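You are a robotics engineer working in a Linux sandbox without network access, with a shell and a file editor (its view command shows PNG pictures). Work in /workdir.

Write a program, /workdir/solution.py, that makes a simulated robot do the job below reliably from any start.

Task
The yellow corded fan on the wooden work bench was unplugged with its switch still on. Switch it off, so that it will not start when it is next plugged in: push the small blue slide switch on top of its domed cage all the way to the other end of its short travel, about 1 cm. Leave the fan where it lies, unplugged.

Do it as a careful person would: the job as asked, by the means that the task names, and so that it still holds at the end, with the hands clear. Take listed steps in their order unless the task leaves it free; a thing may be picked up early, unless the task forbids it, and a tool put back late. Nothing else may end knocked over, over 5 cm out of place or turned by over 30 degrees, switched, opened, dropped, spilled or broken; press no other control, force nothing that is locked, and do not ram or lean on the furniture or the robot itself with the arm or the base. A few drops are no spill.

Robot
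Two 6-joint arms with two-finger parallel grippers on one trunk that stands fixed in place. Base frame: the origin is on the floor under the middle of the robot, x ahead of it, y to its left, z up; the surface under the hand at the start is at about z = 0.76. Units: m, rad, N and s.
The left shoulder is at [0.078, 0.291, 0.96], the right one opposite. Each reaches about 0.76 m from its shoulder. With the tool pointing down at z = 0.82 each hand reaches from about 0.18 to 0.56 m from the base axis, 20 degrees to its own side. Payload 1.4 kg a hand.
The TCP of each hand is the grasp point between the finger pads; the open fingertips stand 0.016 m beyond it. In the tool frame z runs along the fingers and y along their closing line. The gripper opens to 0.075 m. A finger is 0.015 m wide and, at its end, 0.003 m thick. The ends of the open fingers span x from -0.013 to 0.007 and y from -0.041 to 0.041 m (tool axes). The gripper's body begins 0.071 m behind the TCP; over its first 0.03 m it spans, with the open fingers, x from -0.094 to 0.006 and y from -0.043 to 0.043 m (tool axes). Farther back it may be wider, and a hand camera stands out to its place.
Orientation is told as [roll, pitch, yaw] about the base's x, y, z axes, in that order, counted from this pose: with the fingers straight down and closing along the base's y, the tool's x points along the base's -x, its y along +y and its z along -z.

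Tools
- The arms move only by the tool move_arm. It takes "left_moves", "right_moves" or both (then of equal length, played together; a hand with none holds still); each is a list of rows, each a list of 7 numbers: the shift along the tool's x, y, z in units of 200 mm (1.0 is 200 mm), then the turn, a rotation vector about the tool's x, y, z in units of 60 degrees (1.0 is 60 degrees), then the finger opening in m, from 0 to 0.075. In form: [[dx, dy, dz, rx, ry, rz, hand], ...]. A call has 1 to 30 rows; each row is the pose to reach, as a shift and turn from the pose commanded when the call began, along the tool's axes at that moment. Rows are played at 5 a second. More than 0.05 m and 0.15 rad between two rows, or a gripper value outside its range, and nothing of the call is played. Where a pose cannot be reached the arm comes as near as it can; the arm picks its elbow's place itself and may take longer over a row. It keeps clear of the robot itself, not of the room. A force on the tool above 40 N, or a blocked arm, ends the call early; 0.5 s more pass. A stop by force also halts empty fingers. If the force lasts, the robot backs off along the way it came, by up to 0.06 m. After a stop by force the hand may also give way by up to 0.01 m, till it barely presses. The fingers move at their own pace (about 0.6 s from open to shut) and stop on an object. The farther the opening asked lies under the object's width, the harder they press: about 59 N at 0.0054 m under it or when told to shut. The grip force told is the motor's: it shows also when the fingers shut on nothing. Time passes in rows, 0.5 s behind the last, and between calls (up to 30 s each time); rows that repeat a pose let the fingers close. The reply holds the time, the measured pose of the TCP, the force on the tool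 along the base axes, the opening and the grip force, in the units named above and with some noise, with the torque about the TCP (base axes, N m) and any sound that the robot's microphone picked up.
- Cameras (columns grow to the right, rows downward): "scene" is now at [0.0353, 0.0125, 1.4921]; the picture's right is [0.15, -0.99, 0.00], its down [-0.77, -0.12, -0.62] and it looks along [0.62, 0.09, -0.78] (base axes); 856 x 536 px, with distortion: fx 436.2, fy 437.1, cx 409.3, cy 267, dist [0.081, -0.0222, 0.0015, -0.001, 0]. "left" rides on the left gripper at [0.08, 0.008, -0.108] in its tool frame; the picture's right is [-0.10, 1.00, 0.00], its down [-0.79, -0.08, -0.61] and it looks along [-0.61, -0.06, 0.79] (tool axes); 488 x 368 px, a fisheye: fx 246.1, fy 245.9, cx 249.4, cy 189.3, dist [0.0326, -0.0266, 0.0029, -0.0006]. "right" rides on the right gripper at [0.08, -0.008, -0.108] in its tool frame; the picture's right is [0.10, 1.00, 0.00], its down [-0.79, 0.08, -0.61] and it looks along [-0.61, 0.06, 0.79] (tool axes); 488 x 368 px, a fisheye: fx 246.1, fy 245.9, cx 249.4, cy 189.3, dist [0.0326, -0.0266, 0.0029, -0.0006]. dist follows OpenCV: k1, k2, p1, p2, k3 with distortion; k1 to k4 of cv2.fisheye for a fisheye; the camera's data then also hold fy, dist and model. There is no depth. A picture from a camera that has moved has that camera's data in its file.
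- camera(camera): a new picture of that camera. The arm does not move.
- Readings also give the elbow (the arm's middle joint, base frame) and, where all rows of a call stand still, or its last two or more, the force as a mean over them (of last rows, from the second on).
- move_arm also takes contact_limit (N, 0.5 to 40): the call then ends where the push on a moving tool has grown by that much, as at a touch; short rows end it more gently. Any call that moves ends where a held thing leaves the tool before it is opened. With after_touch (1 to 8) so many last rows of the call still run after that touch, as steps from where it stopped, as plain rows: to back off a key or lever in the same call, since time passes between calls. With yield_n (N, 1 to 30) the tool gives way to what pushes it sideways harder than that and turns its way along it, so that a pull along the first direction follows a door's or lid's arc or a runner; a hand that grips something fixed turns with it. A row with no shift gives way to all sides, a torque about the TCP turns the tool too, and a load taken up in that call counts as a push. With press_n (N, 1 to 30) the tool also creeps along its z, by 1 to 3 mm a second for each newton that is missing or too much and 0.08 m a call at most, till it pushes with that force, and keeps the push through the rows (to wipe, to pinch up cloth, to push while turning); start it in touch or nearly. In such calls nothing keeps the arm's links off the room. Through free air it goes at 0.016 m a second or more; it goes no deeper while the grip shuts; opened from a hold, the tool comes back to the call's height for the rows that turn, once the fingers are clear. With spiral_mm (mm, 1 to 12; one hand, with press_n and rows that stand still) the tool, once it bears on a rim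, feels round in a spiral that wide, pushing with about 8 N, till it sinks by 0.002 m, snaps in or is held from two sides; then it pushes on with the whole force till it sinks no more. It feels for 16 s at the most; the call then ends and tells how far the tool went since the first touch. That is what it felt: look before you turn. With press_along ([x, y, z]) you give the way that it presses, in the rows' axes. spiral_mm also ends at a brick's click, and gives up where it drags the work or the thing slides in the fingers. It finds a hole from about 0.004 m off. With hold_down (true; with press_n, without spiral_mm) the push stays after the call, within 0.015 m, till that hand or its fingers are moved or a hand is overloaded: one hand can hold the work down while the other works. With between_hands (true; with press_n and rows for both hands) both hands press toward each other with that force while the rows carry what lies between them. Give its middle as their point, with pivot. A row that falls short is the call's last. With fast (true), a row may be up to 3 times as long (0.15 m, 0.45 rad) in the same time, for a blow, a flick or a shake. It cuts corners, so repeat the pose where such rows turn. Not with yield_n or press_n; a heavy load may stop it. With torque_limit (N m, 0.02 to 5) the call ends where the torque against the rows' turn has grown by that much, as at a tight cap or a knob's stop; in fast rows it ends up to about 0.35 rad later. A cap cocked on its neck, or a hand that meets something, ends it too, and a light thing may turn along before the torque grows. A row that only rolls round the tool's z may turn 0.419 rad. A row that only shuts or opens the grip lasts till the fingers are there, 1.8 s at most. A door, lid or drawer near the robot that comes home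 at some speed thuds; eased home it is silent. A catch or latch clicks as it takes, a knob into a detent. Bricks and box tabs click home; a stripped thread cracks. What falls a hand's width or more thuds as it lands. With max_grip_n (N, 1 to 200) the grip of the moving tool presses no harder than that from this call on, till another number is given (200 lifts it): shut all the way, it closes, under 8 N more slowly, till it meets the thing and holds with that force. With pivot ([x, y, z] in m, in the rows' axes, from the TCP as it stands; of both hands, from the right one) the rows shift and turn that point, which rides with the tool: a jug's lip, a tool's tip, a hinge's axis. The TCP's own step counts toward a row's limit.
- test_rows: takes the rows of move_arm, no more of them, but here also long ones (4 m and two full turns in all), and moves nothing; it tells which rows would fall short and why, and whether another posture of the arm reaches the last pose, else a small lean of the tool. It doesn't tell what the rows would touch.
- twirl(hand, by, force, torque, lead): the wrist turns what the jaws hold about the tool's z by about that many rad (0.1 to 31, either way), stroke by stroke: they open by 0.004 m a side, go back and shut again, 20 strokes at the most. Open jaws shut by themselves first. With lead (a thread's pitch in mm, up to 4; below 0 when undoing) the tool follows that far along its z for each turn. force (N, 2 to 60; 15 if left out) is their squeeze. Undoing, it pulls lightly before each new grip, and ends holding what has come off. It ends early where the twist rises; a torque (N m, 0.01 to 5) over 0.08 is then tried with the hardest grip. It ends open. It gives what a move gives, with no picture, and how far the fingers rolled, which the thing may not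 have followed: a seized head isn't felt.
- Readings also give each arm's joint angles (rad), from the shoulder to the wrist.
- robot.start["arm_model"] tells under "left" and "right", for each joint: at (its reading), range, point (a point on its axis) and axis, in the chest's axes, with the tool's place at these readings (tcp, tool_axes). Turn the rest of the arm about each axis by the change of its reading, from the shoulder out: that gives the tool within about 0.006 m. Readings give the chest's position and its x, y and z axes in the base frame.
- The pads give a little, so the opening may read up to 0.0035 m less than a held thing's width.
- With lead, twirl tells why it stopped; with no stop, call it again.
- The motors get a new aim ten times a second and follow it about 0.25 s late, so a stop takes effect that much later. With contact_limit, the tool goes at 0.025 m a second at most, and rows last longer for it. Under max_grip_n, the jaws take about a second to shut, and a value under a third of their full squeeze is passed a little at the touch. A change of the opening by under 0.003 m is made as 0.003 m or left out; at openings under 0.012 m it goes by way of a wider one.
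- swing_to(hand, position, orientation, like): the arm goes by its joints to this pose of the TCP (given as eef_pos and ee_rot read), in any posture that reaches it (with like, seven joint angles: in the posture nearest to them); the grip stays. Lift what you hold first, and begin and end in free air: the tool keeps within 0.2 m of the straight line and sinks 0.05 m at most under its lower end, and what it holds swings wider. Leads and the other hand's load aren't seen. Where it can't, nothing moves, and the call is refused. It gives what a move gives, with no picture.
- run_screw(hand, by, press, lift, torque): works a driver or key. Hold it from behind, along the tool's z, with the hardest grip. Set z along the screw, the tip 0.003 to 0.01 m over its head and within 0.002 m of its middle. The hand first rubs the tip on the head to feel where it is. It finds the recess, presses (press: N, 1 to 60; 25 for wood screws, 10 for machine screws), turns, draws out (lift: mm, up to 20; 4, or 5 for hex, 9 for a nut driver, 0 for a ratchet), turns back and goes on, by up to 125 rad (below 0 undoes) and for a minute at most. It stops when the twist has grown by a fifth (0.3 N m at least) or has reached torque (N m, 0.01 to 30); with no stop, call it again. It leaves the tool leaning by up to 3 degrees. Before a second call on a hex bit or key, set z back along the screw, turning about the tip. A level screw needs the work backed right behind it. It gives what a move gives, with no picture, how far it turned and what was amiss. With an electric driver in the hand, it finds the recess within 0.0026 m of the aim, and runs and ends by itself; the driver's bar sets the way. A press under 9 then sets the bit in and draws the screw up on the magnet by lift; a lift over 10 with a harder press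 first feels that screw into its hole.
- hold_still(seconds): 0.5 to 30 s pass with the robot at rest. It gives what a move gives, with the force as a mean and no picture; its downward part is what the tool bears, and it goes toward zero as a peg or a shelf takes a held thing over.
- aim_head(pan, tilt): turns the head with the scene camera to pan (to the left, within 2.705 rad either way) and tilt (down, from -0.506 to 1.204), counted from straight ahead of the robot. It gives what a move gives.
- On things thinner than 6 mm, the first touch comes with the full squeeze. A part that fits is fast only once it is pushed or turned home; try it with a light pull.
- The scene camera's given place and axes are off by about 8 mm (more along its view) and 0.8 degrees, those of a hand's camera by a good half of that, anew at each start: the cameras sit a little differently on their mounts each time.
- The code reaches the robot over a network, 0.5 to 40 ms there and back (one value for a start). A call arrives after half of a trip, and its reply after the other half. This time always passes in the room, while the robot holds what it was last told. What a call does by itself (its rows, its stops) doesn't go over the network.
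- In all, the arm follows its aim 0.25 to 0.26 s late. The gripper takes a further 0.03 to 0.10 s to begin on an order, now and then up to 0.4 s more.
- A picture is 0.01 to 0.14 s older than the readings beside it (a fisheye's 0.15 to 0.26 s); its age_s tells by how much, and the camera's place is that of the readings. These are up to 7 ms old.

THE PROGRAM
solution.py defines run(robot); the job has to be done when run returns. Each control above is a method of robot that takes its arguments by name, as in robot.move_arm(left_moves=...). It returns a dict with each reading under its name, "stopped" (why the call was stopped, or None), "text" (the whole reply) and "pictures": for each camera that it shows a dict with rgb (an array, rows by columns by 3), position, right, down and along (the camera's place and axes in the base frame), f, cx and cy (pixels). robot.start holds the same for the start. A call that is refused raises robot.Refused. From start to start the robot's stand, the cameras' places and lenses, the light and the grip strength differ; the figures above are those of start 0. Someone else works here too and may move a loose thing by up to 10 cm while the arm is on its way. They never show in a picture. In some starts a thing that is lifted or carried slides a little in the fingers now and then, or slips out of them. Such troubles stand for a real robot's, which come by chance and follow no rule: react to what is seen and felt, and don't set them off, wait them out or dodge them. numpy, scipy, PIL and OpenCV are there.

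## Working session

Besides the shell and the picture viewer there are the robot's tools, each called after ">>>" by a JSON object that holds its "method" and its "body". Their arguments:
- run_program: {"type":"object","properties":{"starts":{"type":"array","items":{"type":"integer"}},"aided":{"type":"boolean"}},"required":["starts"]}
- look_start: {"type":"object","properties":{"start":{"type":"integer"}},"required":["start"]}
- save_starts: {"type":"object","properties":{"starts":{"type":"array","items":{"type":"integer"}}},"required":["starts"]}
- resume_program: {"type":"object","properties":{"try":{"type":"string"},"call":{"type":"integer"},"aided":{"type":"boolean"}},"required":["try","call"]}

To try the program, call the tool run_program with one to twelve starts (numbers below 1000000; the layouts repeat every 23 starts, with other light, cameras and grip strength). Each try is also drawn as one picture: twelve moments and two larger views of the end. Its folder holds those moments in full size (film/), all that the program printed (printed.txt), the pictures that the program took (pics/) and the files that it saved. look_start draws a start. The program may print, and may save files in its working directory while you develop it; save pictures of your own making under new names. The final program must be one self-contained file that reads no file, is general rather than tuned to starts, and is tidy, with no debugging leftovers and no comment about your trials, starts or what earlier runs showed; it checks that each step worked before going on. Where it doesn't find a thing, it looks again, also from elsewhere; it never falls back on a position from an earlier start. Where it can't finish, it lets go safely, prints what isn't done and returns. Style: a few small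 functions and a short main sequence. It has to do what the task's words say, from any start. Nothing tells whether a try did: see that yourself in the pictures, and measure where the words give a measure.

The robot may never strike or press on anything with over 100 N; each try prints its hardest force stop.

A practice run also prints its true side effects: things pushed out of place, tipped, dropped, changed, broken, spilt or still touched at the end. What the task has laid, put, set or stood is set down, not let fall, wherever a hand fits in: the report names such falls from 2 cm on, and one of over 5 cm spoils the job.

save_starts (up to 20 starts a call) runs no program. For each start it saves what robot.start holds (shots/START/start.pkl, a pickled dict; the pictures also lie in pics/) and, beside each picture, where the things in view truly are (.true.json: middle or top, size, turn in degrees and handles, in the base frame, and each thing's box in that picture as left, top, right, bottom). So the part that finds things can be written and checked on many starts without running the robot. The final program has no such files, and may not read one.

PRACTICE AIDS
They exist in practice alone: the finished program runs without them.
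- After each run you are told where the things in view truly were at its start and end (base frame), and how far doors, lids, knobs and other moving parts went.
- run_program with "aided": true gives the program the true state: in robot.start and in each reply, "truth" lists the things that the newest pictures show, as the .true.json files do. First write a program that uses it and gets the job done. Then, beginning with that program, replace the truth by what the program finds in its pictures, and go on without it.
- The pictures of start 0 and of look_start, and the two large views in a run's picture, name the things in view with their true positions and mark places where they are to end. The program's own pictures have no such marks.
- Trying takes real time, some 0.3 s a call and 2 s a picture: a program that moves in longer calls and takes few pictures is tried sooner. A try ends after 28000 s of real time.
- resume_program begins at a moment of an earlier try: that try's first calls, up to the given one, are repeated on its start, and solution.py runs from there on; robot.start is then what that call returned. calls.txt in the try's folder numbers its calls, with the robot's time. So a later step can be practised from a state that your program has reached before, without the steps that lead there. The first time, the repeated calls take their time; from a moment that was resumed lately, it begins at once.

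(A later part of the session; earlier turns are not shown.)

>>> {"method": "run_program", "body": {"starts": [5024,5047,5070]}}

```text
start 5024: the program ran to its end; ended at 76 s after 75 calls; force stops 0; side effects: none; picture: runs/029_start5024/film.png
truly, at the start (base frame, m): desk fan switch middle [0.647, -0.117, 0.905], slid to 0.012 (shut 0.0, open 0.012); tester screwdriver middle [0.601, 0.067, 0.768], turned -17.0 degrees; desk fan motor cage middle [0.639, -0.139, 0.843], turned -7.0 degrees; desk fan impeller middle [0.64, -0.13, 0.797], turned to -0.0 degrees (shut 0.0, open 360.0); paint brush middle [0.615, 0.175, 0.768], turned -2.0 degrees; desk fan middle [0.64, -0.13, 0.776], turned -7.0 degrees; desk fan cord middle [0.588, -0.404, 0.784]
truly, at the end (base frame, m): desk fan switch middle [0.635, -0.116, 0.905], slid to 0.0 (shut 0.0, open 0.012); desk fan screw 4 middle [0.556, -0.197, 0.792], turned -7.0 degrees; desk fan cord middle [0.588, -0.404, 0.784]; desk fan motor cage middle [0.639, -0.139, 0.843], turned -7.0 degrees; desk fan plug middle [0.597, -0.408, 0.767], turned 93.0 degrees; dust cloth middle [0.629, 0.351, 0.761], its own corners [[0.532, 0.458, 0.761], [0.521, 0.262, 0.761], [0.718, 0.251, 0.761], [0.729, 0.446, 0.761]], 100% lying open; paint brush middle [0.615, 0.175, 0.768], turned -2.0 degrees; tool drawer middle [0.445, 0.19, 0.644], slid to 0.0 (shut 0.0, open 0.32); tester screwdriver middle [0.601, 0.067, 0.768], turned -17.0 degrees; desk fan impeller middle [0.64, -0.13, 0.797], turned to -0.1 degrees (shut 0.0, open 360.0); desk fan middle [0.64, -0.13, 0.776], turned -7.0 degrees
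truly, parts that move: desk fan switch slides from 0 (shut) to 12 (open) mm: 12 at the start, -0 to 12 on the way, 0 at the end; desk fan impeller turns from 0 (shut) to 360 (open) degrees: -0 at the start, -0.1 to -0 on the way, -0.1 at the end; tool drawer slides from 0 (shut) to 320 (open) mm: 0 at the start, 0 to 0 on the way, 0 at the end; spray bottle trigger turns from 0 (shut) to 20 (open) degrees: -0 at the start, -0 to -0 on the way, -0 at the end
The fan's switch is off.

start 5047: the program ran to its end; ended at 73 s after 71 calls; force stops 0; side effects: none; picture: runs/029_start5047/film.png
truly, at the start (base frame, m): desk fan switch middle [0.647, -0.117, 0.905], slid to 0.012 (shut 0.0, open 0.012); desk fan motor cage middle [0.639, -0.139, 0.843], turned -7.0 degrees; tester screwdriver middle [0.601, 0.067, 0.768], turned -17.0 degrees; desk fan cord middle [0.588, -0.404, 0.784]; desk fan impeller middle [0.64, -0.13, 0.797], turned to -0.0 degrees (shut 0.0, open 360.0); desk fan plug middle [0.597, -0.408, 0.767], turned 93.0 degrees; tool drawer middle [0.445, 0.19, 0.644], slid to 0.0 (shut 0.0, open 0.32); desk fan middle [0.64, -0.13, 0.776], turned -7.0 degrees; paint brush middle [0.615, 0.175, 0.768], turned -2.0 degrees
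truly, at the end (base frame, m): desk fan switch middle [0.633, -0.111, 0.905], slid to 0.0 (shut 0.0, open 0.012); desk fan screw 4 middle [0.555, -0.194, 0.792], turned -6.0 degrees; desk fan cord middle [0.588, -0.403, 0.784]; desk fan motor cage middle [0.637, -0.135, 0.843], turned -6.0 degrees; desk fan plug middle [0.597, -0.408, 0.767], turned 93.0 degrees; dust cloth middle [0.629, 0.351, 0.761], its own corners [[0.532, 0.458, 0.761], [0.521, 0.262, 0.761], [0.718, 0.251, 0.761], [0.729, 0.446, 0.761]], 100% lying open; paint brush middle [0.615, 0.175, 0.768], turned -2.0 degrees; tool drawer middle [0.445, 0.19, 0.644], slid to 0.0 (shut 0.0, open 0.32); tester screwdriver middle [0.601, 0.067, 0.768], turned -17.0 degrees; desk fan impeller middle [0.638, -0.126, 0.797], turned to -0.4 degrees (shut 0.0, open 360.0); desk fan middle [0.638, -0.126, 0.776], turned -6.0 degrees
truly, parts that move: desk fan switch slides from 0 (shut) to 12 (open) mm: 12 at the start, -0 to 12 on the way, 0 at the end; desk fan impeller turns from 0 (shut) to 360 (open) degrees: -0 at the start, -0.4 to -0 on the way, -0.4 at the end; tool drawer slides from 0 (shut) to 320 (open) mm: 0 at the start, 0 to 0 on the way, 0 at the end; spares drawer slides from 0 (shut) to 320 (open) mm: 0 at the start, 0 to 0 on the way, 0 at the end; spray bottle trigger turns from 0 (shut) to 20 (open) degrees: -0 at the start, -0 to -0 on the way, -0 at the end
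The fan's switch is off.

start 5070: the program ran to its end; ended at 67 s after 65 calls; force stops 0; side effects: none; picture: runs/029_start5070/film.png
truly, at the start (base frame, m): desk fan switch middle [0.647, -0.117, 0.905], slid to 0.012 (shut 0.0, open 0.012); desk fan motor cage middle [0.639, -0.139, 0.843], turned -7.0 degrees; tester screwdriver middle [0.601, 0.067, 0.768], turned -17.0 degrees; desk fan cord middle [0.588, -0.404, 0.784]; desk fan impeller middle [0.64, -0.13, 0.797], turned to -0.0 degrees (shut 0.0, open 360.0); desk fan middle [0.64, -0.13, 0.776], turned -7.0 degrees; desk fan plug middle [0.597, -0.408, 0.767], turned 93.0 degrees; tool drawer middle [0.445, 0.19, 0.644], slid to 0.0 (shut 0.0, open 0.32); paint brush middle [0.615, 0.175, 0.768], turned -2.0 degrees
truly, at the end (base frame, m): desk fan switch middle [0.635, -0.116, 0.905], slid to 0.0 (shut 0.0, open 0.012); desk fan screw 4 middle [0.555, -0.197, 0.792], turned -7.0 degrees; desk fan cord middle [0.588, -0.404, 0.784]; desk fan motor cage middle [0.638, -0.139, 0.843], turned -7.0 degrees; desk fan plug middle [0.597, -0.408, 0.767], turned 93.0 degrees; dust cloth middle [0.629, 0.351, 0.761], its own corners [[0.532, 0.458, 0.761], [0.521, 0.262, 0.761], [0.718, 0.251, 0.761], [0.729, 0.446, 0.761]], 100% lying open; paint brush middle [0.615, 0.175, 0.768], turned -2.0 degrees; tool drawer middle [0.445, 0.19, 0.644], slid to 0.0 (shut 0.0, open 0.32); tester screwdriver middle [0.601, 0.067, 0.768], turned -17.0 degrees; desk fan impeller middle [0.639, -0.13, 0.797], turned to -0.2 degrees (shut 0.0, open 360.0); desk fan middle [0.639, -0.13, 0.776], turned -7.0 degrees
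truly, parts that move: desk fan switch slides from 0 (shut) to 12 (open) mm: 12 at the start, -0 to 12 on the way, 0 at the end; desk fan impeller turns from 0 (shut) to 360 (open) degrees: -0 at the start, -0.2 to -0 on the way, -0.2 at the end; tool drawer slides from 0 (shut) to 320 (open) mm: 0 at the start, 0 to 0 on the way, 0 at the end; spares drawer slides from 0 (shut) to 320 (open) mm: 0 at the start, 0 to 0 on the way, 0 at the end; spray bottle trigger turns from 0 (shut) to 20 (open) degrees: -0 at the start, -0 to -0 on the way, -0 at the end
The fan's switch is off.
```

```bash
cd /workdir && python3 summ.py 029; for s in 5024 5047 5070; do echo $s; grep ' l now' runs/029_start$s/log.txt | grep -E 'gap 1[0-9]' | sed -E 's/.*now (\[[^]]*\]) \[.*aim-now (\[[^]]*\]).*gap/\1 \2 gap/' | awk 'NR<=4 || NR%3==0'; done
```

```text
029_start5024 | r n4 [ -53.2 -104.5  103.2] q0.87 g7.6 off5 F7 | l n9 [  8.9  12.8 141.3] q0.72 g14.0 off19 F12 | steps 8 lean ['-0.35'] moved [-0.2  0.1] 0.0 tr ['1.08', '0.04'] ["'heard: click'"]
029_start5047 | r n4 [ -53.6 -105.5  104.6] q0.92 g7.7 off31 F8 | l n6 [  9.8  13.5 143.9] q0.77 g14.1 off30 F16 | steps 13 lean ['-0.35'] moved [-2.7  4.6] 0.9 tr ['1.04', '0.05'] ["'heard: click'"]
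029_start5070 | r n4 [ -53.8 -106.7  104.3] q0.88 g7.6 off6 F8 | l n6 [  9.6  12.3 142.1] q0.78 g14.2 off18 F12 | steps 7 lean ['-0.35'] moved [-0.4 -0.1] 0.1 tr ['0.87', '-0.18'] ["'heard: click'"]
5024
[ 644.3 -124.6  922.8] [-0.7 -2.8 -7.1] gap 14.0 q3 0.97 Q [ 38.2  59.3   0.   55.4  -7.4 100.3   5.3] t 53.2
[ 644.3 -125.3  923.4] [-3.6 -1.8 -7.8] gap 14.0 q3 0.97 Q [ 38.4  59.4   0.   55.5  -7.8 100.8   5.5] t 54.1
[ 644.1 -125.3  923.7] [-6.2 -0.8 -8.8] gap 14.0 q3 0.99 Q [ 38.5  59.    0.   56.8  -9.4 101.1   5.7] t 55.1
[ 643.6 -125.6  923.5] [-8.7  0.5 -9.6] gap 14.0 q3 0.99 Q [ 38.5  59.    0.   56.9  -9.4 101.1   5.7] t 55.8
[ 640.4 -124.4  923.7] [-11.    1.8 -11.9] gap 14.0 q3 1.00 Q [ 38.5  58.2   0.   57.5  -8.5 100.8   5.5] t 57.3
[ 632.4 -123.7  923.1] [-11.9   1.6 -14.5] gap 14.0 q3 1.08 Q [ 38.9  56.1   0.   61.8 -10.9 100.8   5.4] t 60.0
5047
[ 647.8 -122.5  924.3] [ 0.8  1.8 -9.9] gap 14.1 q3 0.93 Q [ 38.   60.1   0.   53.1  -5.3 100.3   4.8] t 45.6
[ 647.4 -123.3  924.7] [ -1.8   3.  -10.5] gap 14.1 q3 0.94 Q [ 38.1  60.    0.   53.6  -6.  100.6   5. ] t 46.3
[ 647.4 -122.9  925. ] [ -4.7   3.8 -11.3] gap 14.1 q3 0.96 Q [ 38.   59.5   0.   55.2  -7.9 100.6   5.3] t 47.2
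[ 647.1 -123.2  925.3] [ -7.2   4.9 -12.4] gap 14.1 q3 0.96 Q [ 38.1  59.4   0.   55.2  -7.9 100.5   5.2] t 47.9
[ 645.9 -123.6  925.3] [-11.5   8.7 -15.1] gap 14.1 q3 0.96 Q [ 38.2  59.3   0.   55.2  -7.3 100.6   5.1] t 49.6
[ 641.7 -118.5  924.7] [-16.    5.2 -18. ] gap 14.1 q3 0.99 Q [ 38.2  57.9   0.   56.9  -6.6 101.2   5.1] t 52.1
[ 637.1 -118.4  924.2] [-21.6  -4.4 -19.6] gap 14.1 q3 1.03 Q [ 38.5  56.8   0.   59.2  -7.7 101.3   5. ] t 54.9
[ 631.3 -120.5  925.3] [-1.4 -1.6 -0.6] gap 14.1 q3 1.10 Q [ 38.8  55.3   0.   62.8 -11.  101.1   4.9] t 58.4
5070
[ 647.2 -122.9  922. ] [ 0.   2.5 -9.9] gap 14.2 q3 0.94 Q [37.9 60.   0.  53.8 -5.9 99.9  5.2] t 45.0
[ 647.1 -123.4  922.6] [ -2.8   3.3 -10.6] gap 14.2 q3 0.95 Q [ 38.   59.8   0.   54.6  -6.9 100.2   5.4] t 46.0
[ 646.1 -124.1  922.4] [ -4.7   4.9 -11.1] gap 14.2 q3 0.96 Q [ 38.1  59.7   0.   55.1  -7.5 100.4   5.5] t 46.7
[ 645.1 -123.9  922.6] [ -6.5   6.3 -11.9] gap 14.2 q3 0.98 Q [ 38.2  59.3   0.   55.9  -8.2 100.5   5.6] t 47.6
[ 639.7 -122.7  922.1] [ -6.8   7.5 -13.1] gap 14.2 q3 1.00 Q [ 38.4  58.1   0.   57.4  -7.5 100.6   5.4] t 49.5
[ 634.9 -121.6  922.8] [-0.1  0.1 -0.5] gap 14.2 q3 1.06 Q [ 38.7  56.5   0.   60.9 -10.1 101.1   5.6] t 52.7
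```

```bash
cd /workdir && cp main.py solution.py && cmp solution.py runs/027_start5000/solution.py && echo same
```

```text
same
```

>>> {"method": "run_program", "body": {"starts": [5012,5013,5014,5015,5016,5017,5018,5019,5020,5021,5022,5023]}}

```text
start 5012: the program ran to its end; ended at 90 s after 91 calls; force stops 0; side effects: none; picture: runs/030_start5012/film.png
truly, at the start (base frame, m): desk fan switch middle [0.615, -0.063, 0.905], slid to 0.012 (shut 0.0, open 0.012); tester screwdriver middle [0.568, 0.121, 0.768], turned -17.0 degrees; desk fan motor cage middle [0.606, -0.085, 0.843], turned -7.0 degrees; desk fan cord middle [0.556, -0.35, 0.784]; desk fan impeller middle [0.607, -0.076, 0.797], turned to -0.0 degrees (shut 0.0, open 360.0); desk fan plug middle [0.564, -0.354, 0.767], turned 93.0 degrees; tool drawer middle [0.412, 0.244, 0.644], slid to 0.0 (shut 0.0, open 0.32); desk fan middle [0.607, -0.076, 0.776], turned -7.0 degrees; paint brush middle [0.583, 0.229, 0.768], turned -2.0 degrees
truly, at the end (base frame, m): desk fan switch middle [0.603, -0.06, 0.905], slid to 0.0 (shut 0.0, open 0.012); desk fan cord middle [0.556, -0.35, 0.784]; desk fan screw 4 middle [0.523, -0.141, 0.792], turned -7.0 degrees; desk fan plug middle [0.564, -0.354, 0.767], turned 93.0 degrees; tester screwdriver middle [0.568, 0.121, 0.768], turned -17.0 degrees; paint brush middle [0.583, 0.229, 0.768], turned -2.0 degrees; desk fan motor cage middle [0.606, -0.084, 0.843], turned -7.0 degrees; dust cloth middle [0.597, 0.406, 0.761], its own corners [[0.499, 0.512, 0.761], [0.488, 0.316, 0.761], [0.686, 0.305, 0.761], [0.697, 0.5, 0.761]], 100% lying open; tool drawer middle [0.412, 0.244, 0.644], slid to 0.0 (shut 0.0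, open 0.32); sponge middle [0.443, -0.621, 0.776]; desk fan impeller middle [0.607, -0.075, 0.797], turned to 0.1 degrees (shut 0.0, open 360.0)
truly, parts that move: desk fan switch slides from 0 (shut) to 12 (open) mm: 12 at the start, -0 to 12 on the way, 0 at the end; desk fan impeller turns from 0 (shut) to 360 (open) degrees: -0 at the start, -0 to 0.1 on the way, 0.1 at the end; tool drawer slides from 0 (shut) to 320 (open) mm: 0 at the start, 0 to 0 on the way, 0 at the end; spray bottle trigger turns from 0 (shut) to 20 (open) degrees: -0 at the start, -0 to -0 on the way, -0 at the end
The fan's switch is off.

start 5013: the program ran to its end; ended at 82 s after 81 calls; force stops 0; side effects: none; picture: runs/030_start5013/film.png
truly, at the start (base frame, m): desk fan switch middle [0.626, 0.063, 0.905], slid to 0.012 (shut 0.0, open 0.012); tester screwdriver middle [0.54, 0.232, 0.768], turned -4.0 degrees; paint brush middle [0.529, 0.34, 0.768], turned 11.0 degrees; desk fan motor cage middle [0.623, 0.039, 0.843], turned 6.0 degrees; desk fan impeller middle [0.622, 0.049, 0.797], turned to -0.0 degrees (shut 0.0, open 360.0); desk fan middle [0.622, 0.049, 0.776], turned 6.0 degrees
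truly, at the end (base frame, m): desk fan switch middle [0.611, 0.066, 0.905], slid to 0.0 (shut 0.0, open 0.012); tester screwdriver middle [0.54, 0.232, 0.768], turned -4.0 degrees; paint brush middle [0.529, 0.34, 0.768], turned 11.0 degrees; dust cloth middle [0.504, 0.516, 0.761], its own corners [[0.385, 0.598, 0.761], [0.418, 0.405, 0.761], [0.613, 0.437, 0.761], [0.58, 0.63, 0.761]], 100% lying open; desk fan cord middle [0.632, -0.229, 0.784]; spares drawer middle [0.425, -0.27, 0.644], slid to 0.0 (shut 0.0, open 0.32); desk fan plug middle [0.642, -0.232, 0.767], turned 106.0 degrees; desk fan screw 4 middle [0.552, -0.031, 0.792], turned 7.0 degrees; sponge middle [0.584, -0.519, 0.776]; desk fan motor cage middle [0.62, 0.044, 0.843], turned 7.0 degrees; spray bottle trigger middle [0.723, 0.477, 0.985], turned to -0.0 degrees (shut 0.0, open 20.0)
truly, parts that move: desk fan switch slides from 0 (shut) to 12 (open) mm: 12 at the start, -0 to 12 on the way, 0 at the end; desk fan impeller turns from 0 (shut) to 360 (open) degrees: -0 at the start, -0.1 to -0 on the way, -0.1 at the end; spray bottle trigger turns from 0 (shut) to 20 (open) degrees: -0 at the start, -0 to -0 on the way, -0 at the end; spares drawer slides from 0 (shut) to 320 (open) mm: 0 at the start, 0 to 0 on the way, 0 at the end
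The fan's switch is off.

start 5014: the program ran to its end; ended at 74 s after 74 calls; force stops 0; side effects: none; picture: runs/030_start5014/film.png
truly, at the start (base frame, m): tester screwdriver middle [0.588, 0.185, 0.768], turned -13.0 degrees; desk fan motor cage middle [0.64, -0.019, 0.843], turned -3.0 degrees; desk fan impeller middle [0.64, -0.009, 0.797], turned to -0.0 degrees (shut 0.0, open 360.0)
truly, at the end (base frame, m): desk fan switch middle [0.633, 0.006, 0.905], slid to 0.0 (shut 0.0, open 0.012); tester screwdriver middle [0.588, 0.185, 0.768], turned -13.0 degrees; desk fan cord middle [0.607, -0.286, 0.784]; paint brush middle [0.595, 0.293, 0.768], turned 2.0 degrees; desk fan plug middle [0.616, -0.29, 0.767], turned 97.0 degrees; desk fan screw 4 middle [0.56, -0.082, 0.792], turned -2.0 degrees; tool drawer middle [0.424, 0.297, 0.644], slid to 0.0 (shut 0.0, open 0.32); sponge middle [0.513, -0.564, 0.776]; dust cloth middle [0.598, 0.471, 0.761], its own corners [[0.493, 0.57, 0.761], [0.495, 0.374, 0.761], [0.693, 0.376, 0.761], [0.691, 0.572, 0.761]], 100% lying open
truly, parts that move: desk fan impeller turns from 0 (shut) to 360 (open) degrees: -0 at the start, -0.2 to -0 on the way, -0.2 at the end; tool drawer slides from 0 (shut) to 320 (open) mm: 0 at the start, 0 to 0 on the way, 0 at the end; desk fan switch slides from 0 (shut) to 12 (open) mm: 12 at the start, -0 to 12 on the way, 0 at the end; spray bottle trigger turns from 0 (shut) to 20 (open) degrees: -0 at the start, -0 to -0 on the way, -0 at the end
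The fan's switch is off.

start 5015: the program ran to its end; ended at 71 s after 72 calls; force stops 0; side effects: none; picture: runs/030_start5015/film.png
truly, at the start (base frame, m): desk fan switch middle [0.643, -0.112, 0.905], slid to 0.012 (shut 0.0, open 0.012); desk fan motor cage middle [0.635, -0.134, 0.843], turned -6.0 degrees; tester screwdriver middle [0.595, 0.072, 0.768], turned -16.0 degrees; desk fan cord middle [0.587, -0.4, 0.784]; desk fan impeller middle [0.636, -0.125, 0.797], turned to -0.0 degrees (shut 0.0, open 360.0); desk fan middle [0.636, -0.125, 0.776], turned -6.0 degrees; desk fan plug middle [0.596, -0.403, 0.767], turned 94.0 degrees; tool drawer middle [0.438, 0.193, 0.644], slid to 0.0 (shut 0.0, open 0.32); paint brush middle [0.608, 0.18, 0.768], turned -1.0 degrees
truly, at the end (base frame, m): desk fan switch middle [0.631, -0.109, 0.905], slid to 0.0 (shut 0.0, open 0.012); desk fan screw 4 middle [0.552, -0.191, 0.792], turned -6.0 degrees; desk fan cord middle [0.587, -0.399, 0.784]; desk fan motor cage middle [0.635, -0.133, 0.843], turned -6.0 degrees; desk fan plug middle [0.596, -0.403, 0.767], turned 94.0 degrees; dust cloth middle [0.621, 0.357, 0.761], its own corners [[0.522, 0.462, 0.761], [0.513, 0.267, 0.761], [0.711, 0.257, 0.761], [0.72, 0.452, 0.761]], 100% lying open; paint brush middle [0.608, 0.18, 0.768], turned -1.0 degrees; tester screwdriver middle [0.595, 0.072, 0.768], turned -16.0 degrees; tool drawer middle [0.438, 0.193, 0.644], slid to 0.0 (shut 0.0, open 0.32); desk fan impeller middle [0.636, -0.124, 0.797], turned to 0.0 degrees (shut 0.0, open 360.0)
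truly, parts that move: desk fan switch slides from 0 (shut) to 12 (open) mm: 12 at the start, -0 to 12 on the way, 0 at the end; desk fan impeller turns from 0 (shut) to 360 (open) degrees: -0 at the start, -0 to -0 on the way, 0 at the end; tool drawer slides from 0 (shut) to 320 (open) mm: 0 at the start, 0 to 0 on the way, 0 at the end; spray bottle trigger turns from 0 (shut) to 20 (open) degrees: -0 at the start, -0 to -0 on the way, -0 at the end
The fan's switch is off.

start 5016: the program ran to its end; ended at 78 s after 76 calls; force stops 0; side effects: none; picture: runs/030_start5016/film.png
truly, at the start (base frame, m): desk fan switch middle [0.614, 0.006, 0.905], slid to 0.012 (shut 0.0, open 0.012); tester screwdriver middle [0.537, 0.18, 0.768], turned -7.0 degrees; desk fan motor cage middle [0.609, -0.018, 0.843], turned 3.0 degrees; desk fan cord middle [0.604, -0.287, 0.784]; desk fan impeller middle [0.609, -0.008, 0.797], turned to -0.0 degrees (shut 0.0, open 360.0); desk fan middle [0.609, -0.008, 0.776], turned 3.0 degrees; paint brush middle [0.533, 0.288, 0.768], turned 8.0 degrees; desk fan plug middle [0.613, -0.29, 0.767], turned 103.0 degrees
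truly, at the end (base frame, m): desk fan switch middle [0.597, 0.006, 0.905], slid to 0.0 (shut 0.0, open 0.012); paint brush middle [0.533, 0.288, 0.768], turned 8.0 degrees; tester screwdriver middle [0.537, 0.18, 0.768], turned -7.0 degrees; dust cloth middle [0.518, 0.465, 0.761], its own corners [[0.403, 0.553, 0.761], [0.425, 0.359, 0.761], [0.622, 0.38, 0.761], [0.6, 0.575, 0.761]], 100% lying open; desk fan cord middle [0.603, -0.287, 0.784]; desk fan screw 4 middle [0.535, -0.09, 0.792], turned 5.0 degrees; desk fan plug middle [0.613, -0.29, 0.767], turned 103.0 degrees; spray bottle trigger middle [0.734, 0.413, 0.985], turned to -0.0 degrees (shut 0.0, open 20.0); desk fan motor cage middle [0.605, -0.017, 0.843], turned 5.0 degrees; sponge middle [0.538, -0.573, 0.776]
truly, parts that move: desk fan switch slides from 0 (shut) to 12 (open) mm: 12 at the start, -0 to 12 on the way, 0 at the end; desk fan impeller turns from 0 (shut) to 360 (open) degrees: -0 at the start, -0.8 to -0 on the way, -0.8 at the end; spray bottle trigger turns from 0 (shut) to 20 (open) degrees: -0 at the start, -0 to -0 on the way, -0 at the end
The fan's switch is off.

start 5017: the program ran to its end; ended at 65 s after 63 calls; force stops 0; side effects: none; picture: runs/030_start5017/film.png
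truly, at the start (base frame, m): desk fan switch middle [0.64, 0.079, 0.905], slid to 0.012 (shut 0.0, open 0.012); tester screwdriver middle [0.557, 0.25, 0.768], turned -5.0 degrees; desk fan motor cage middle [0.636, 0.056, 0.843], turned 5.0 degrees; paint brush middle [0.548, 0.358, 0.768], turned 10.0 degrees; desk fan impeller middle [0.635, 0.065, 0.797], turned to -0.0 degrees (shut 0.0, open 360.0); desk fan middle [0.635, 0.065, 0.776], turned 5.0 degrees
truly, at the end (base frame, m): desk fan switch middle [0.627, 0.08, 0.905], slid to 0.0 (shut 0.0, open 0.012); tester screwdriver middle [0.557, 0.25, 0.768], turned -5.0 degrees; paint brush middle [0.548, 0.358, 0.768], turned 10.0 degrees; dust cloth middle [0.526, 0.534, 0.761], its own corners [[0.408, 0.618, 0.761], [0.438, 0.425, 0.761], [0.634, 0.454, 0.761], [0.604, 0.647, 0.761]], 100% lying open; desk fan cord middle [0.641, -0.214, 0.784]; spares drawer middle [0.432, -0.25, 0.644], slid to 0.0 (shut 0.0, open 0.32); sponge middle [0.587, -0.502, 0.776]; desk fan motor cage middle [0.635, 0.057, 0.843], turned 5.0 degrees; desk fan plug middle [0.651, -0.216, 0.767], turned 105.0 degrees
truly, parts that move: desk fan switch slides from 0 (shut) to 12 (open) mm: 12 at the start, -0 to 12 on the way, 0 at the end; desk fan impeller turns from 0 (shut) to 360 (open) degrees: -0 at the start, -0 to -0 on the way, -0 at the end; spares drawer slides from 0 (shut) to 320 (open) mm: 0 at the start, 0 to 0 on the way, 0 at the end; spray bottle trigger turns from 0 (shut) to 20 (open) degrees: -0 at the start, -0 to -0 on the way, -0 at the end
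The fan's switch is off.

start 5018: the program ran to its end; ended at 69 s after 66 calls; force stops 0; side effects: none; picture: runs/030_start5018/film.png
truly, at the start (base frame, m): desk fan switch middle [0.626, 0.004, 0.905], slid to 0.012 (shut 0.0, open 0.012); tester screwdriver middle [0.544, 0.175, 0.768], turned -5.0 degrees; paint brush middle [0.536, 0.284, 0.768], turned 10.0 degrees; desk fan motor cage middle [0.622, -0.02, 0.843], turned 5.0 degrees; desk fan impeller middle [0.621, -0.01, 0.797], turned to -0.0 degrees (shut 0.0, open 360.0); desk fan middle [0.621, -0.01, 0.776], turned 5.0 degrees
truly, at the end (base frame, m): desk fan switch middle [0.612, 0.008, 0.905], slid to 0.0 (shut 0.0, open 0.012); paint brush middle [0.536, 0.284, 0.768], turned 10.0 degrees; tester screwdriver middle [0.544, 0.175, 0.768], turned -5.0 degrees; dust cloth middle [0.515, 0.46, 0.761], its own corners [[0.398, 0.545, 0.761], [0.426, 0.351, 0.761], [0.622, 0.378, 0.761], [0.594, 0.572, 0.761]], 100% lying open; desk fan cord middle [0.624, -0.288, 0.784]; desk fan screw 4 middle [0.55, -0.088, 0.792], turned 5.0 degrees; desk fan plug middle [0.634, -0.291, 0.767], turned 105.0 degrees; spray bottle trigger middle [0.733, 0.415, 0.985], turned to -0.0 degrees (shut 0.0, open 20.0); desk fan motor cage middle [0.62, -0.015, 0.843], turned 5.0 degrees
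truly, parts that move: desk fan switch slides from 0 (shut) to 12 (open) mm: 12 at the start, -0 to 12 on the way, 0 at the end; desk fan impeller turns from 0 (shut) to 360 (open) degrees: -0 at the start, -0.6 to 0.1 on the way, -0.6 at the end; spares drawer slides from 0 (shut) to 320 (open) mm: 0 at the start, 0 to 0 on the way, 0 at the end; spray bottle trigger turns from 0 (shut) to 20 (open) degrees: -0 at the start, -0 to -0 on the way, -0 at the end
The fan's switch is off.

start 5019: the program ran to its end; ended at 77 s after 76 calls; force stops 0; side effects: none; picture: runs/030_start5019/film.png
truly, at the start (base frame, m): desk fan switch middle [0.652, -0.004, 0.905], slid to 0.012 (shut 0.0, open 0.012); tester screwdriver middle [0.588, 0.175, 0.768], turned -11.0 degrees; desk fan motor cage middle [0.646, -0.027, 0.843], turned -1.0 degrees; desk fan cord middle [0.622, -0.296, 0.784]; desk fan impeller middle [0.646, -0.018, 0.797], turned to -0.0 degrees (shut 0.0, open 360.0); desk fan plug middle [0.631, -0.299, 0.767], turned 99.0 degrees
truly, at the end (base frame, m): desk fan switch middle [0.635, 0.001, 0.905], slid to 0.0 (shut 0.0, open 0.012); tester screwdriver middle [0.588, 0.175, 0.768], turned -11.0 degrees; paint brush middle [0.591, 0.283, 0.768], turned 4.0 degrees; desk fan cord middle [0.622, -0.294, 0.784]; desk fan screw 4 middle [0.567, -0.091, 0.792], turned 1.0 degrees; dust cloth middle [0.588, 0.461, 0.761], its own corners [[0.48, 0.557, 0.761], [0.489, 0.361, 0.761], [0.687, 0.369, 0.761], [0.678, 0.565, 0.761]], 100% lying open; desk fan plug middle [0.631, -0.299, 0.767], turned 99.0 degrees; sponge middle [0.537, -0.576, 0.776]
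truly, parts that move: desk fan switch slides from 0 (shut) to 12 (open) mm: 12 at the start, -0 to 12 on the way, 0 at the end; desk fan impeller turns from 0 (shut) to 360 (open) degrees: -0 at the start, -0.6 to -0 on the way, -0.6 at the end; spray bottle trigger turns from 0 (shut) to 20 (open) degrees: -0 at the start, -0 to -0 on the way, -0 at the end
The fan's switch is off.

start 5020: the program ran to its end; ended at 72 s after 73 calls; force stops 0; side effects: none; picture: runs/030_start5020/film.png
truly, at the start (base frame, m): desk fan switch middle [0.652, 0.102, 0.905], slid to 0.012 (shut 0.0, open 0.012); tester screwdriver middle [0.566, 0.272, 0.768], turned -4.0 degrees; desk fan motor cage middle [0.649, 0.079, 0.843], turned 6.0 degrees; paint brush middle [0.556, 0.38, 0.768], turned 11.0 degrees; desk fan impeller middle [0.648, 0.088, 0.797], turned to -0.0 degrees (shut 0.0, open 360.0); desk fan middle [0.648, 0.088, 0.776], turned 6.0 degrees
truly, at the end (base frame, m): desk fan switch middle [0.635, 0.106, 0.905], slid to 0.0 (shut 0.0, open 0.012); tester screwdriver middle [0.566, 0.272, 0.768], turned -4.0 degrees; paint brush middle [0.556, 0.38, 0.768], turned 11.0 degrees; spares drawer middle [0.45, -0.23, 0.644], slid to 0.0 (shut 0.0, open 0.32); sponge middle [0.608, -0.48, 0.776]; desk fan motor cage middle [0.644, 0.084, 0.843], turned 7.0 degrees; dust cloth middle [0.531, 0.555, 0.761], its own corners [[0.412, 0.638, 0.761], [0.445, 0.444, 0.761], [0.64, 0.476, 0.761], [0.608, 0.67, 0.761]], 100% lying open; desk fan cord middle [0.657, -0.19, 0.784]
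truly, parts that move: desk fan switch slides from 0 (shut) to 12 (open) mm: 12 at the start, -0 to 12 on the way, 0 at the end; desk fan impeller turns from 0 (shut) to 360 (open) degrees: -0 at the start, -0.5 to 0.1 on the way, -0.5 at the end; spares drawer slides from 0 (shut) to 320 (open) mm: 0 at the start, 0 to 0 on the way, 0 at the end; spray bottle trigger turns from 0 (shut) to 20 (open) degrees: -0 at the start, -0 to -0 on the way, -0 at the end
The fan's switch is off.

start 5021: the program ran to its end; ended at 76 s after 76 calls; force stops 0; side effects: none; picture: runs/030_start5021/film.png
truly, at the start (base frame, m): desk fan switch middle [0.657, -0.012, 0.905], slid to 0.012 (shut 0.0, open 0.012); tester screwdriver middle [0.582, 0.162, 0.768], turned -7.0 degrees; desk fan motor cage middle [0.652, -0.036, 0.843], turned 3.0 degrees; desk fan impeller middle [0.652, -0.027, 0.797], turned to -0.0 degrees (shut 0.0, open 360.0); desk fan cord middle [0.645, -0.306, 0.784]; paint brush middle [0.578, 0.27, 0.768], turned 8.0 degrees
truly, at the end (base frame, m): desk fan switch middle [0.643, -0.007, 0.905], slid to 0.0 (shut 0.0, open 0.012); paint brush middle [0.578, 0.27, 0.768], turned 8.0 degrees; tester screwdriver middle [0.582, 0.162, 0.768], turned -7.0 degrees; dust cloth middle [0.564, 0.447, 0.761], its own corners [[0.451, 0.537, 0.761], [0.471, 0.342, 0.761], [0.668, 0.362, 0.761], [0.648, 0.556, 0.761]], 100% lying open; desk fan screw 4 middle [0.577, -0.1, 0.792], turned 3.0 degrees; desk fan cord middle [0.644, -0.304, 0.784]; desk fan plug middle [0.654, -0.308, 0.767], turned 103.0 degrees
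truly, parts that move: desk fan switch slides from 0 (shut) to 12 (open) mm: 12 at the start, -0 to 12 on the way, 0 at the end; desk fan impeller turns from 0 (shut) to 360 (open) degrees: -0 at the start, -0.2 to 0.1 on the way, -0.2 at the end; spray bottle trigger turns from 0 (shut) to 20 (open) degrees: -0 at the start, -0 to -0 on the way, -0 at the end
The fan's switch is off.

start 5022: the program ran to its end; ended at 69 s after 69 calls; force stops 0; side effects: none; picture: runs/030_start5022/film.png
truly, at the start (base frame, m): desk fan switch middle [0.647, 0.033, 0.905], slid to 0.012 (shut 0.0, open 0.012); tester screwdriver middle [0.573, 0.208, 0.768], turned -8.0 degrees; desk fan motor cage middle [0.642, 0.009, 0.843], turned 2.0 degrees; spares drawer middle [0.422, -0.285, 0.644], slid to 0.0 (shut 0.0, open 0.32); desk fan cord middle [0.633, -0.26, 0.784]; desk fan impeller middle [0.642, 0.019, 0.797], turned to -0.0 degrees (shut 0.0, open 360.0); desk fan plug middle [0.642, -0.263, 0.767], turned 102.0 degrees; desk fan middle [0.642, 0.019, 0.776], turned 2.0 degrees
truly, at the end (base frame, m): desk fan switch middle [0.633, 0.035, 0.905], slid to 0.0 (shut 0.0, open 0.012); tester screwdriver middle [0.573, 0.208, 0.768], turned -8.0 degrees; paint brush middle [0.571, 0.316, 0.768], turned 7.0 degrees; desk fan cord middle [0.632, -0.26, 0.784]; dust cloth middle [0.558, 0.493, 0.761], its own corners [[0.445, 0.584, 0.761], [0.464, 0.389, 0.761], [0.662, 0.407, 0.761], [0.643, 0.602, 0.761]], 100% lying open; desk fan screw 4 middle [0.567, -0.058, 0.792], turned 2.0 degrees; desk fan plug middle [0.642, -0.263, 0.767], turned 102.0 degrees; sponge middle [0.563, -0.545, 0.776]
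truly, parts that move: desk fan switch slides from 0 (shut) to 12 (open) mm: 12 at the start, -0 to 12 on the way, 0 at the end; spares drawer slides from 0 (shut) to 320 (open) mm: 0 at the start, 0 to 0 on the way, 0 at the end; desk fan impeller turns from 0 (shut) to 360 (open) degrees: -0 at the start, -0 to -0 on the way, 0 at the end; spray bottle trigger turns from 0 (shut) to 20 (open) degrees: -0 at the start, -0 to -0 on the way, -0 at the end
The fan's switch is off.

start 5023: the program ran to its end; ended at 70 s after 69 calls; force stops 0; side effects: none; picture: runs/030_start5023/film.png
truly, at the start (base frame, m): desk fan switch middle [0.635, 0.107, 0.905], slid to 0.012 (shut 0.0, open 0.012); tester screwdriver middle [0.547, 0.276, 0.768], turned -3.0 degrees; paint brush middle [0.536, 0.384, 0.768], turned 12.0 degrees; desk fan motor cage middle [0.632, 0.084, 0.843], turned 7.0 degrees; desk fan impeller middle [0.63, 0.093, 0.797], turned to -0.0 degrees (shut 0.0, open 360.0); desk fan middle [0.63, 0.093, 0.776], turned 7.0 degrees; dust cloth middle [0.51, 0.559, 0.761], its own corners [[0.39, 0.641, 0.761], [0.424, 0.447, 0.761], [0.619, 0.481, 0.761], [0.585, 0.674, 0.761]], 100% lying open; spares drawer middle [0.435, -0.227, 0.644], slid to 0.0 (shut 0.0, open 0.32)
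truly, at the end (base frame, m): desk fan switch middle [0.621, 0.109, 0.905], slid to 0.0 (shut 0.0, open 0.012); tester screwdriver middle [0.547, 0.276, 0.768], turned -3.0 degrees; paint brush middle [0.536, 0.384, 0.768], turned 12.0 degrees; desk fan motor cage middle [0.63, 0.087, 0.843], turned 7.0 degrees; spares drawer middle [0.435, -0.227, 0.644], slid to 0.0 (shut 0.0, open 0.32); sponge middle [0.596, -0.475, 0.776]; dust cloth middle [0.51, 0.559, 0.761], its own corners [[0.39, 0.641, 0.761], [0.424, 0.447, 0.761], [0.619, 0.481, 0.761], [0.585, 0.674, 0.761]], 100% lying open; desk fan cord middle [0.643, -0.185, 0.784]; desk fan impeller middle [0.629, 0.096, 0.797], turned to -0.2 degrees (shut 0.0, open 360.0); desk fan plug middle [0.653, -0.188, 0.767], turned 107.0 degrees; desk fan screw 4 middle [0.562, 0.012, 0.792], turned 7.0 degrees; desk fan middle [0.629, 0.096, 0.776], turned 7.0 degrees
truly, parts that move: desk fan switch slides from 0 (shut) to 12 (open) mm: 12 at the start, 0 to 12 on the way, 0 at the end; desk fan impeller turns from 0 (shut) to 360 (open) degrees: -0 at the start, -0.2 to -0 on the way, -0.2 at the end; spares drawer slides from 0 (shut) to 320 (open) mm: 0 at the start, 0 to 0 on the way, 0 at the end; spray bottle trigger turns from 0 (shut) to 20 (open) degrees: -0 at the start, -0 to -0 on the way, -0 at the end
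The fan's switch is off.
```

View /workdir/runs/030_start5019/film.png

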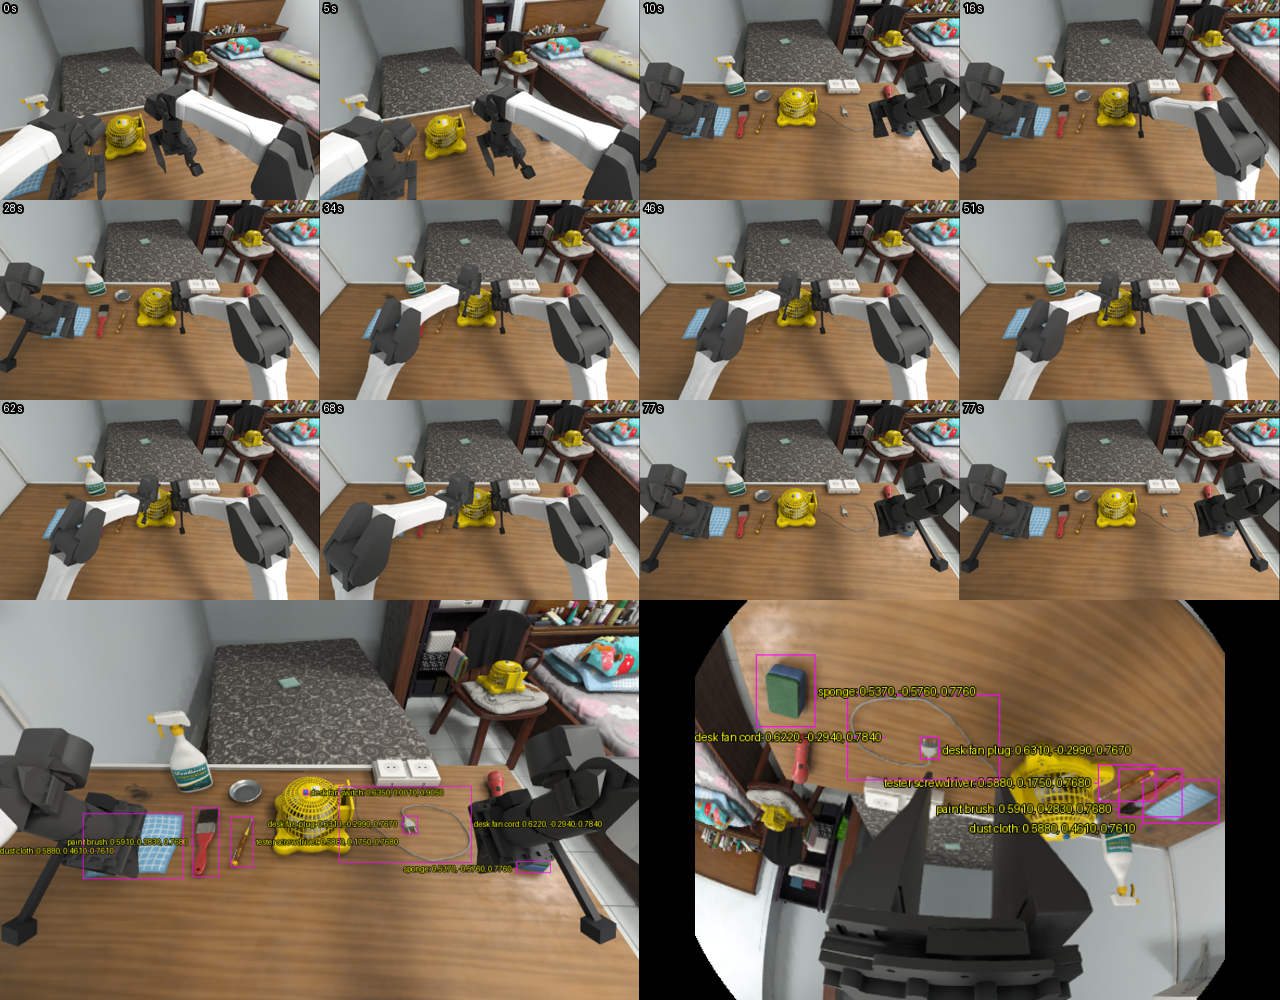

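```bash
cd /workdir && cmp solution.py runs/030_start5023/solution.py && echo "final file = tested file"; cat runs/027*/printed.txt runs/030*/printed.txt | sort | uniq -c
```

```text
final file = tested file
      1 Letting go to look again: a move was stopped: stopped in row 2 (left hand): the held thing left the tool; the commanded pose is now the measured one.
     24 The fan's switch is off.
```

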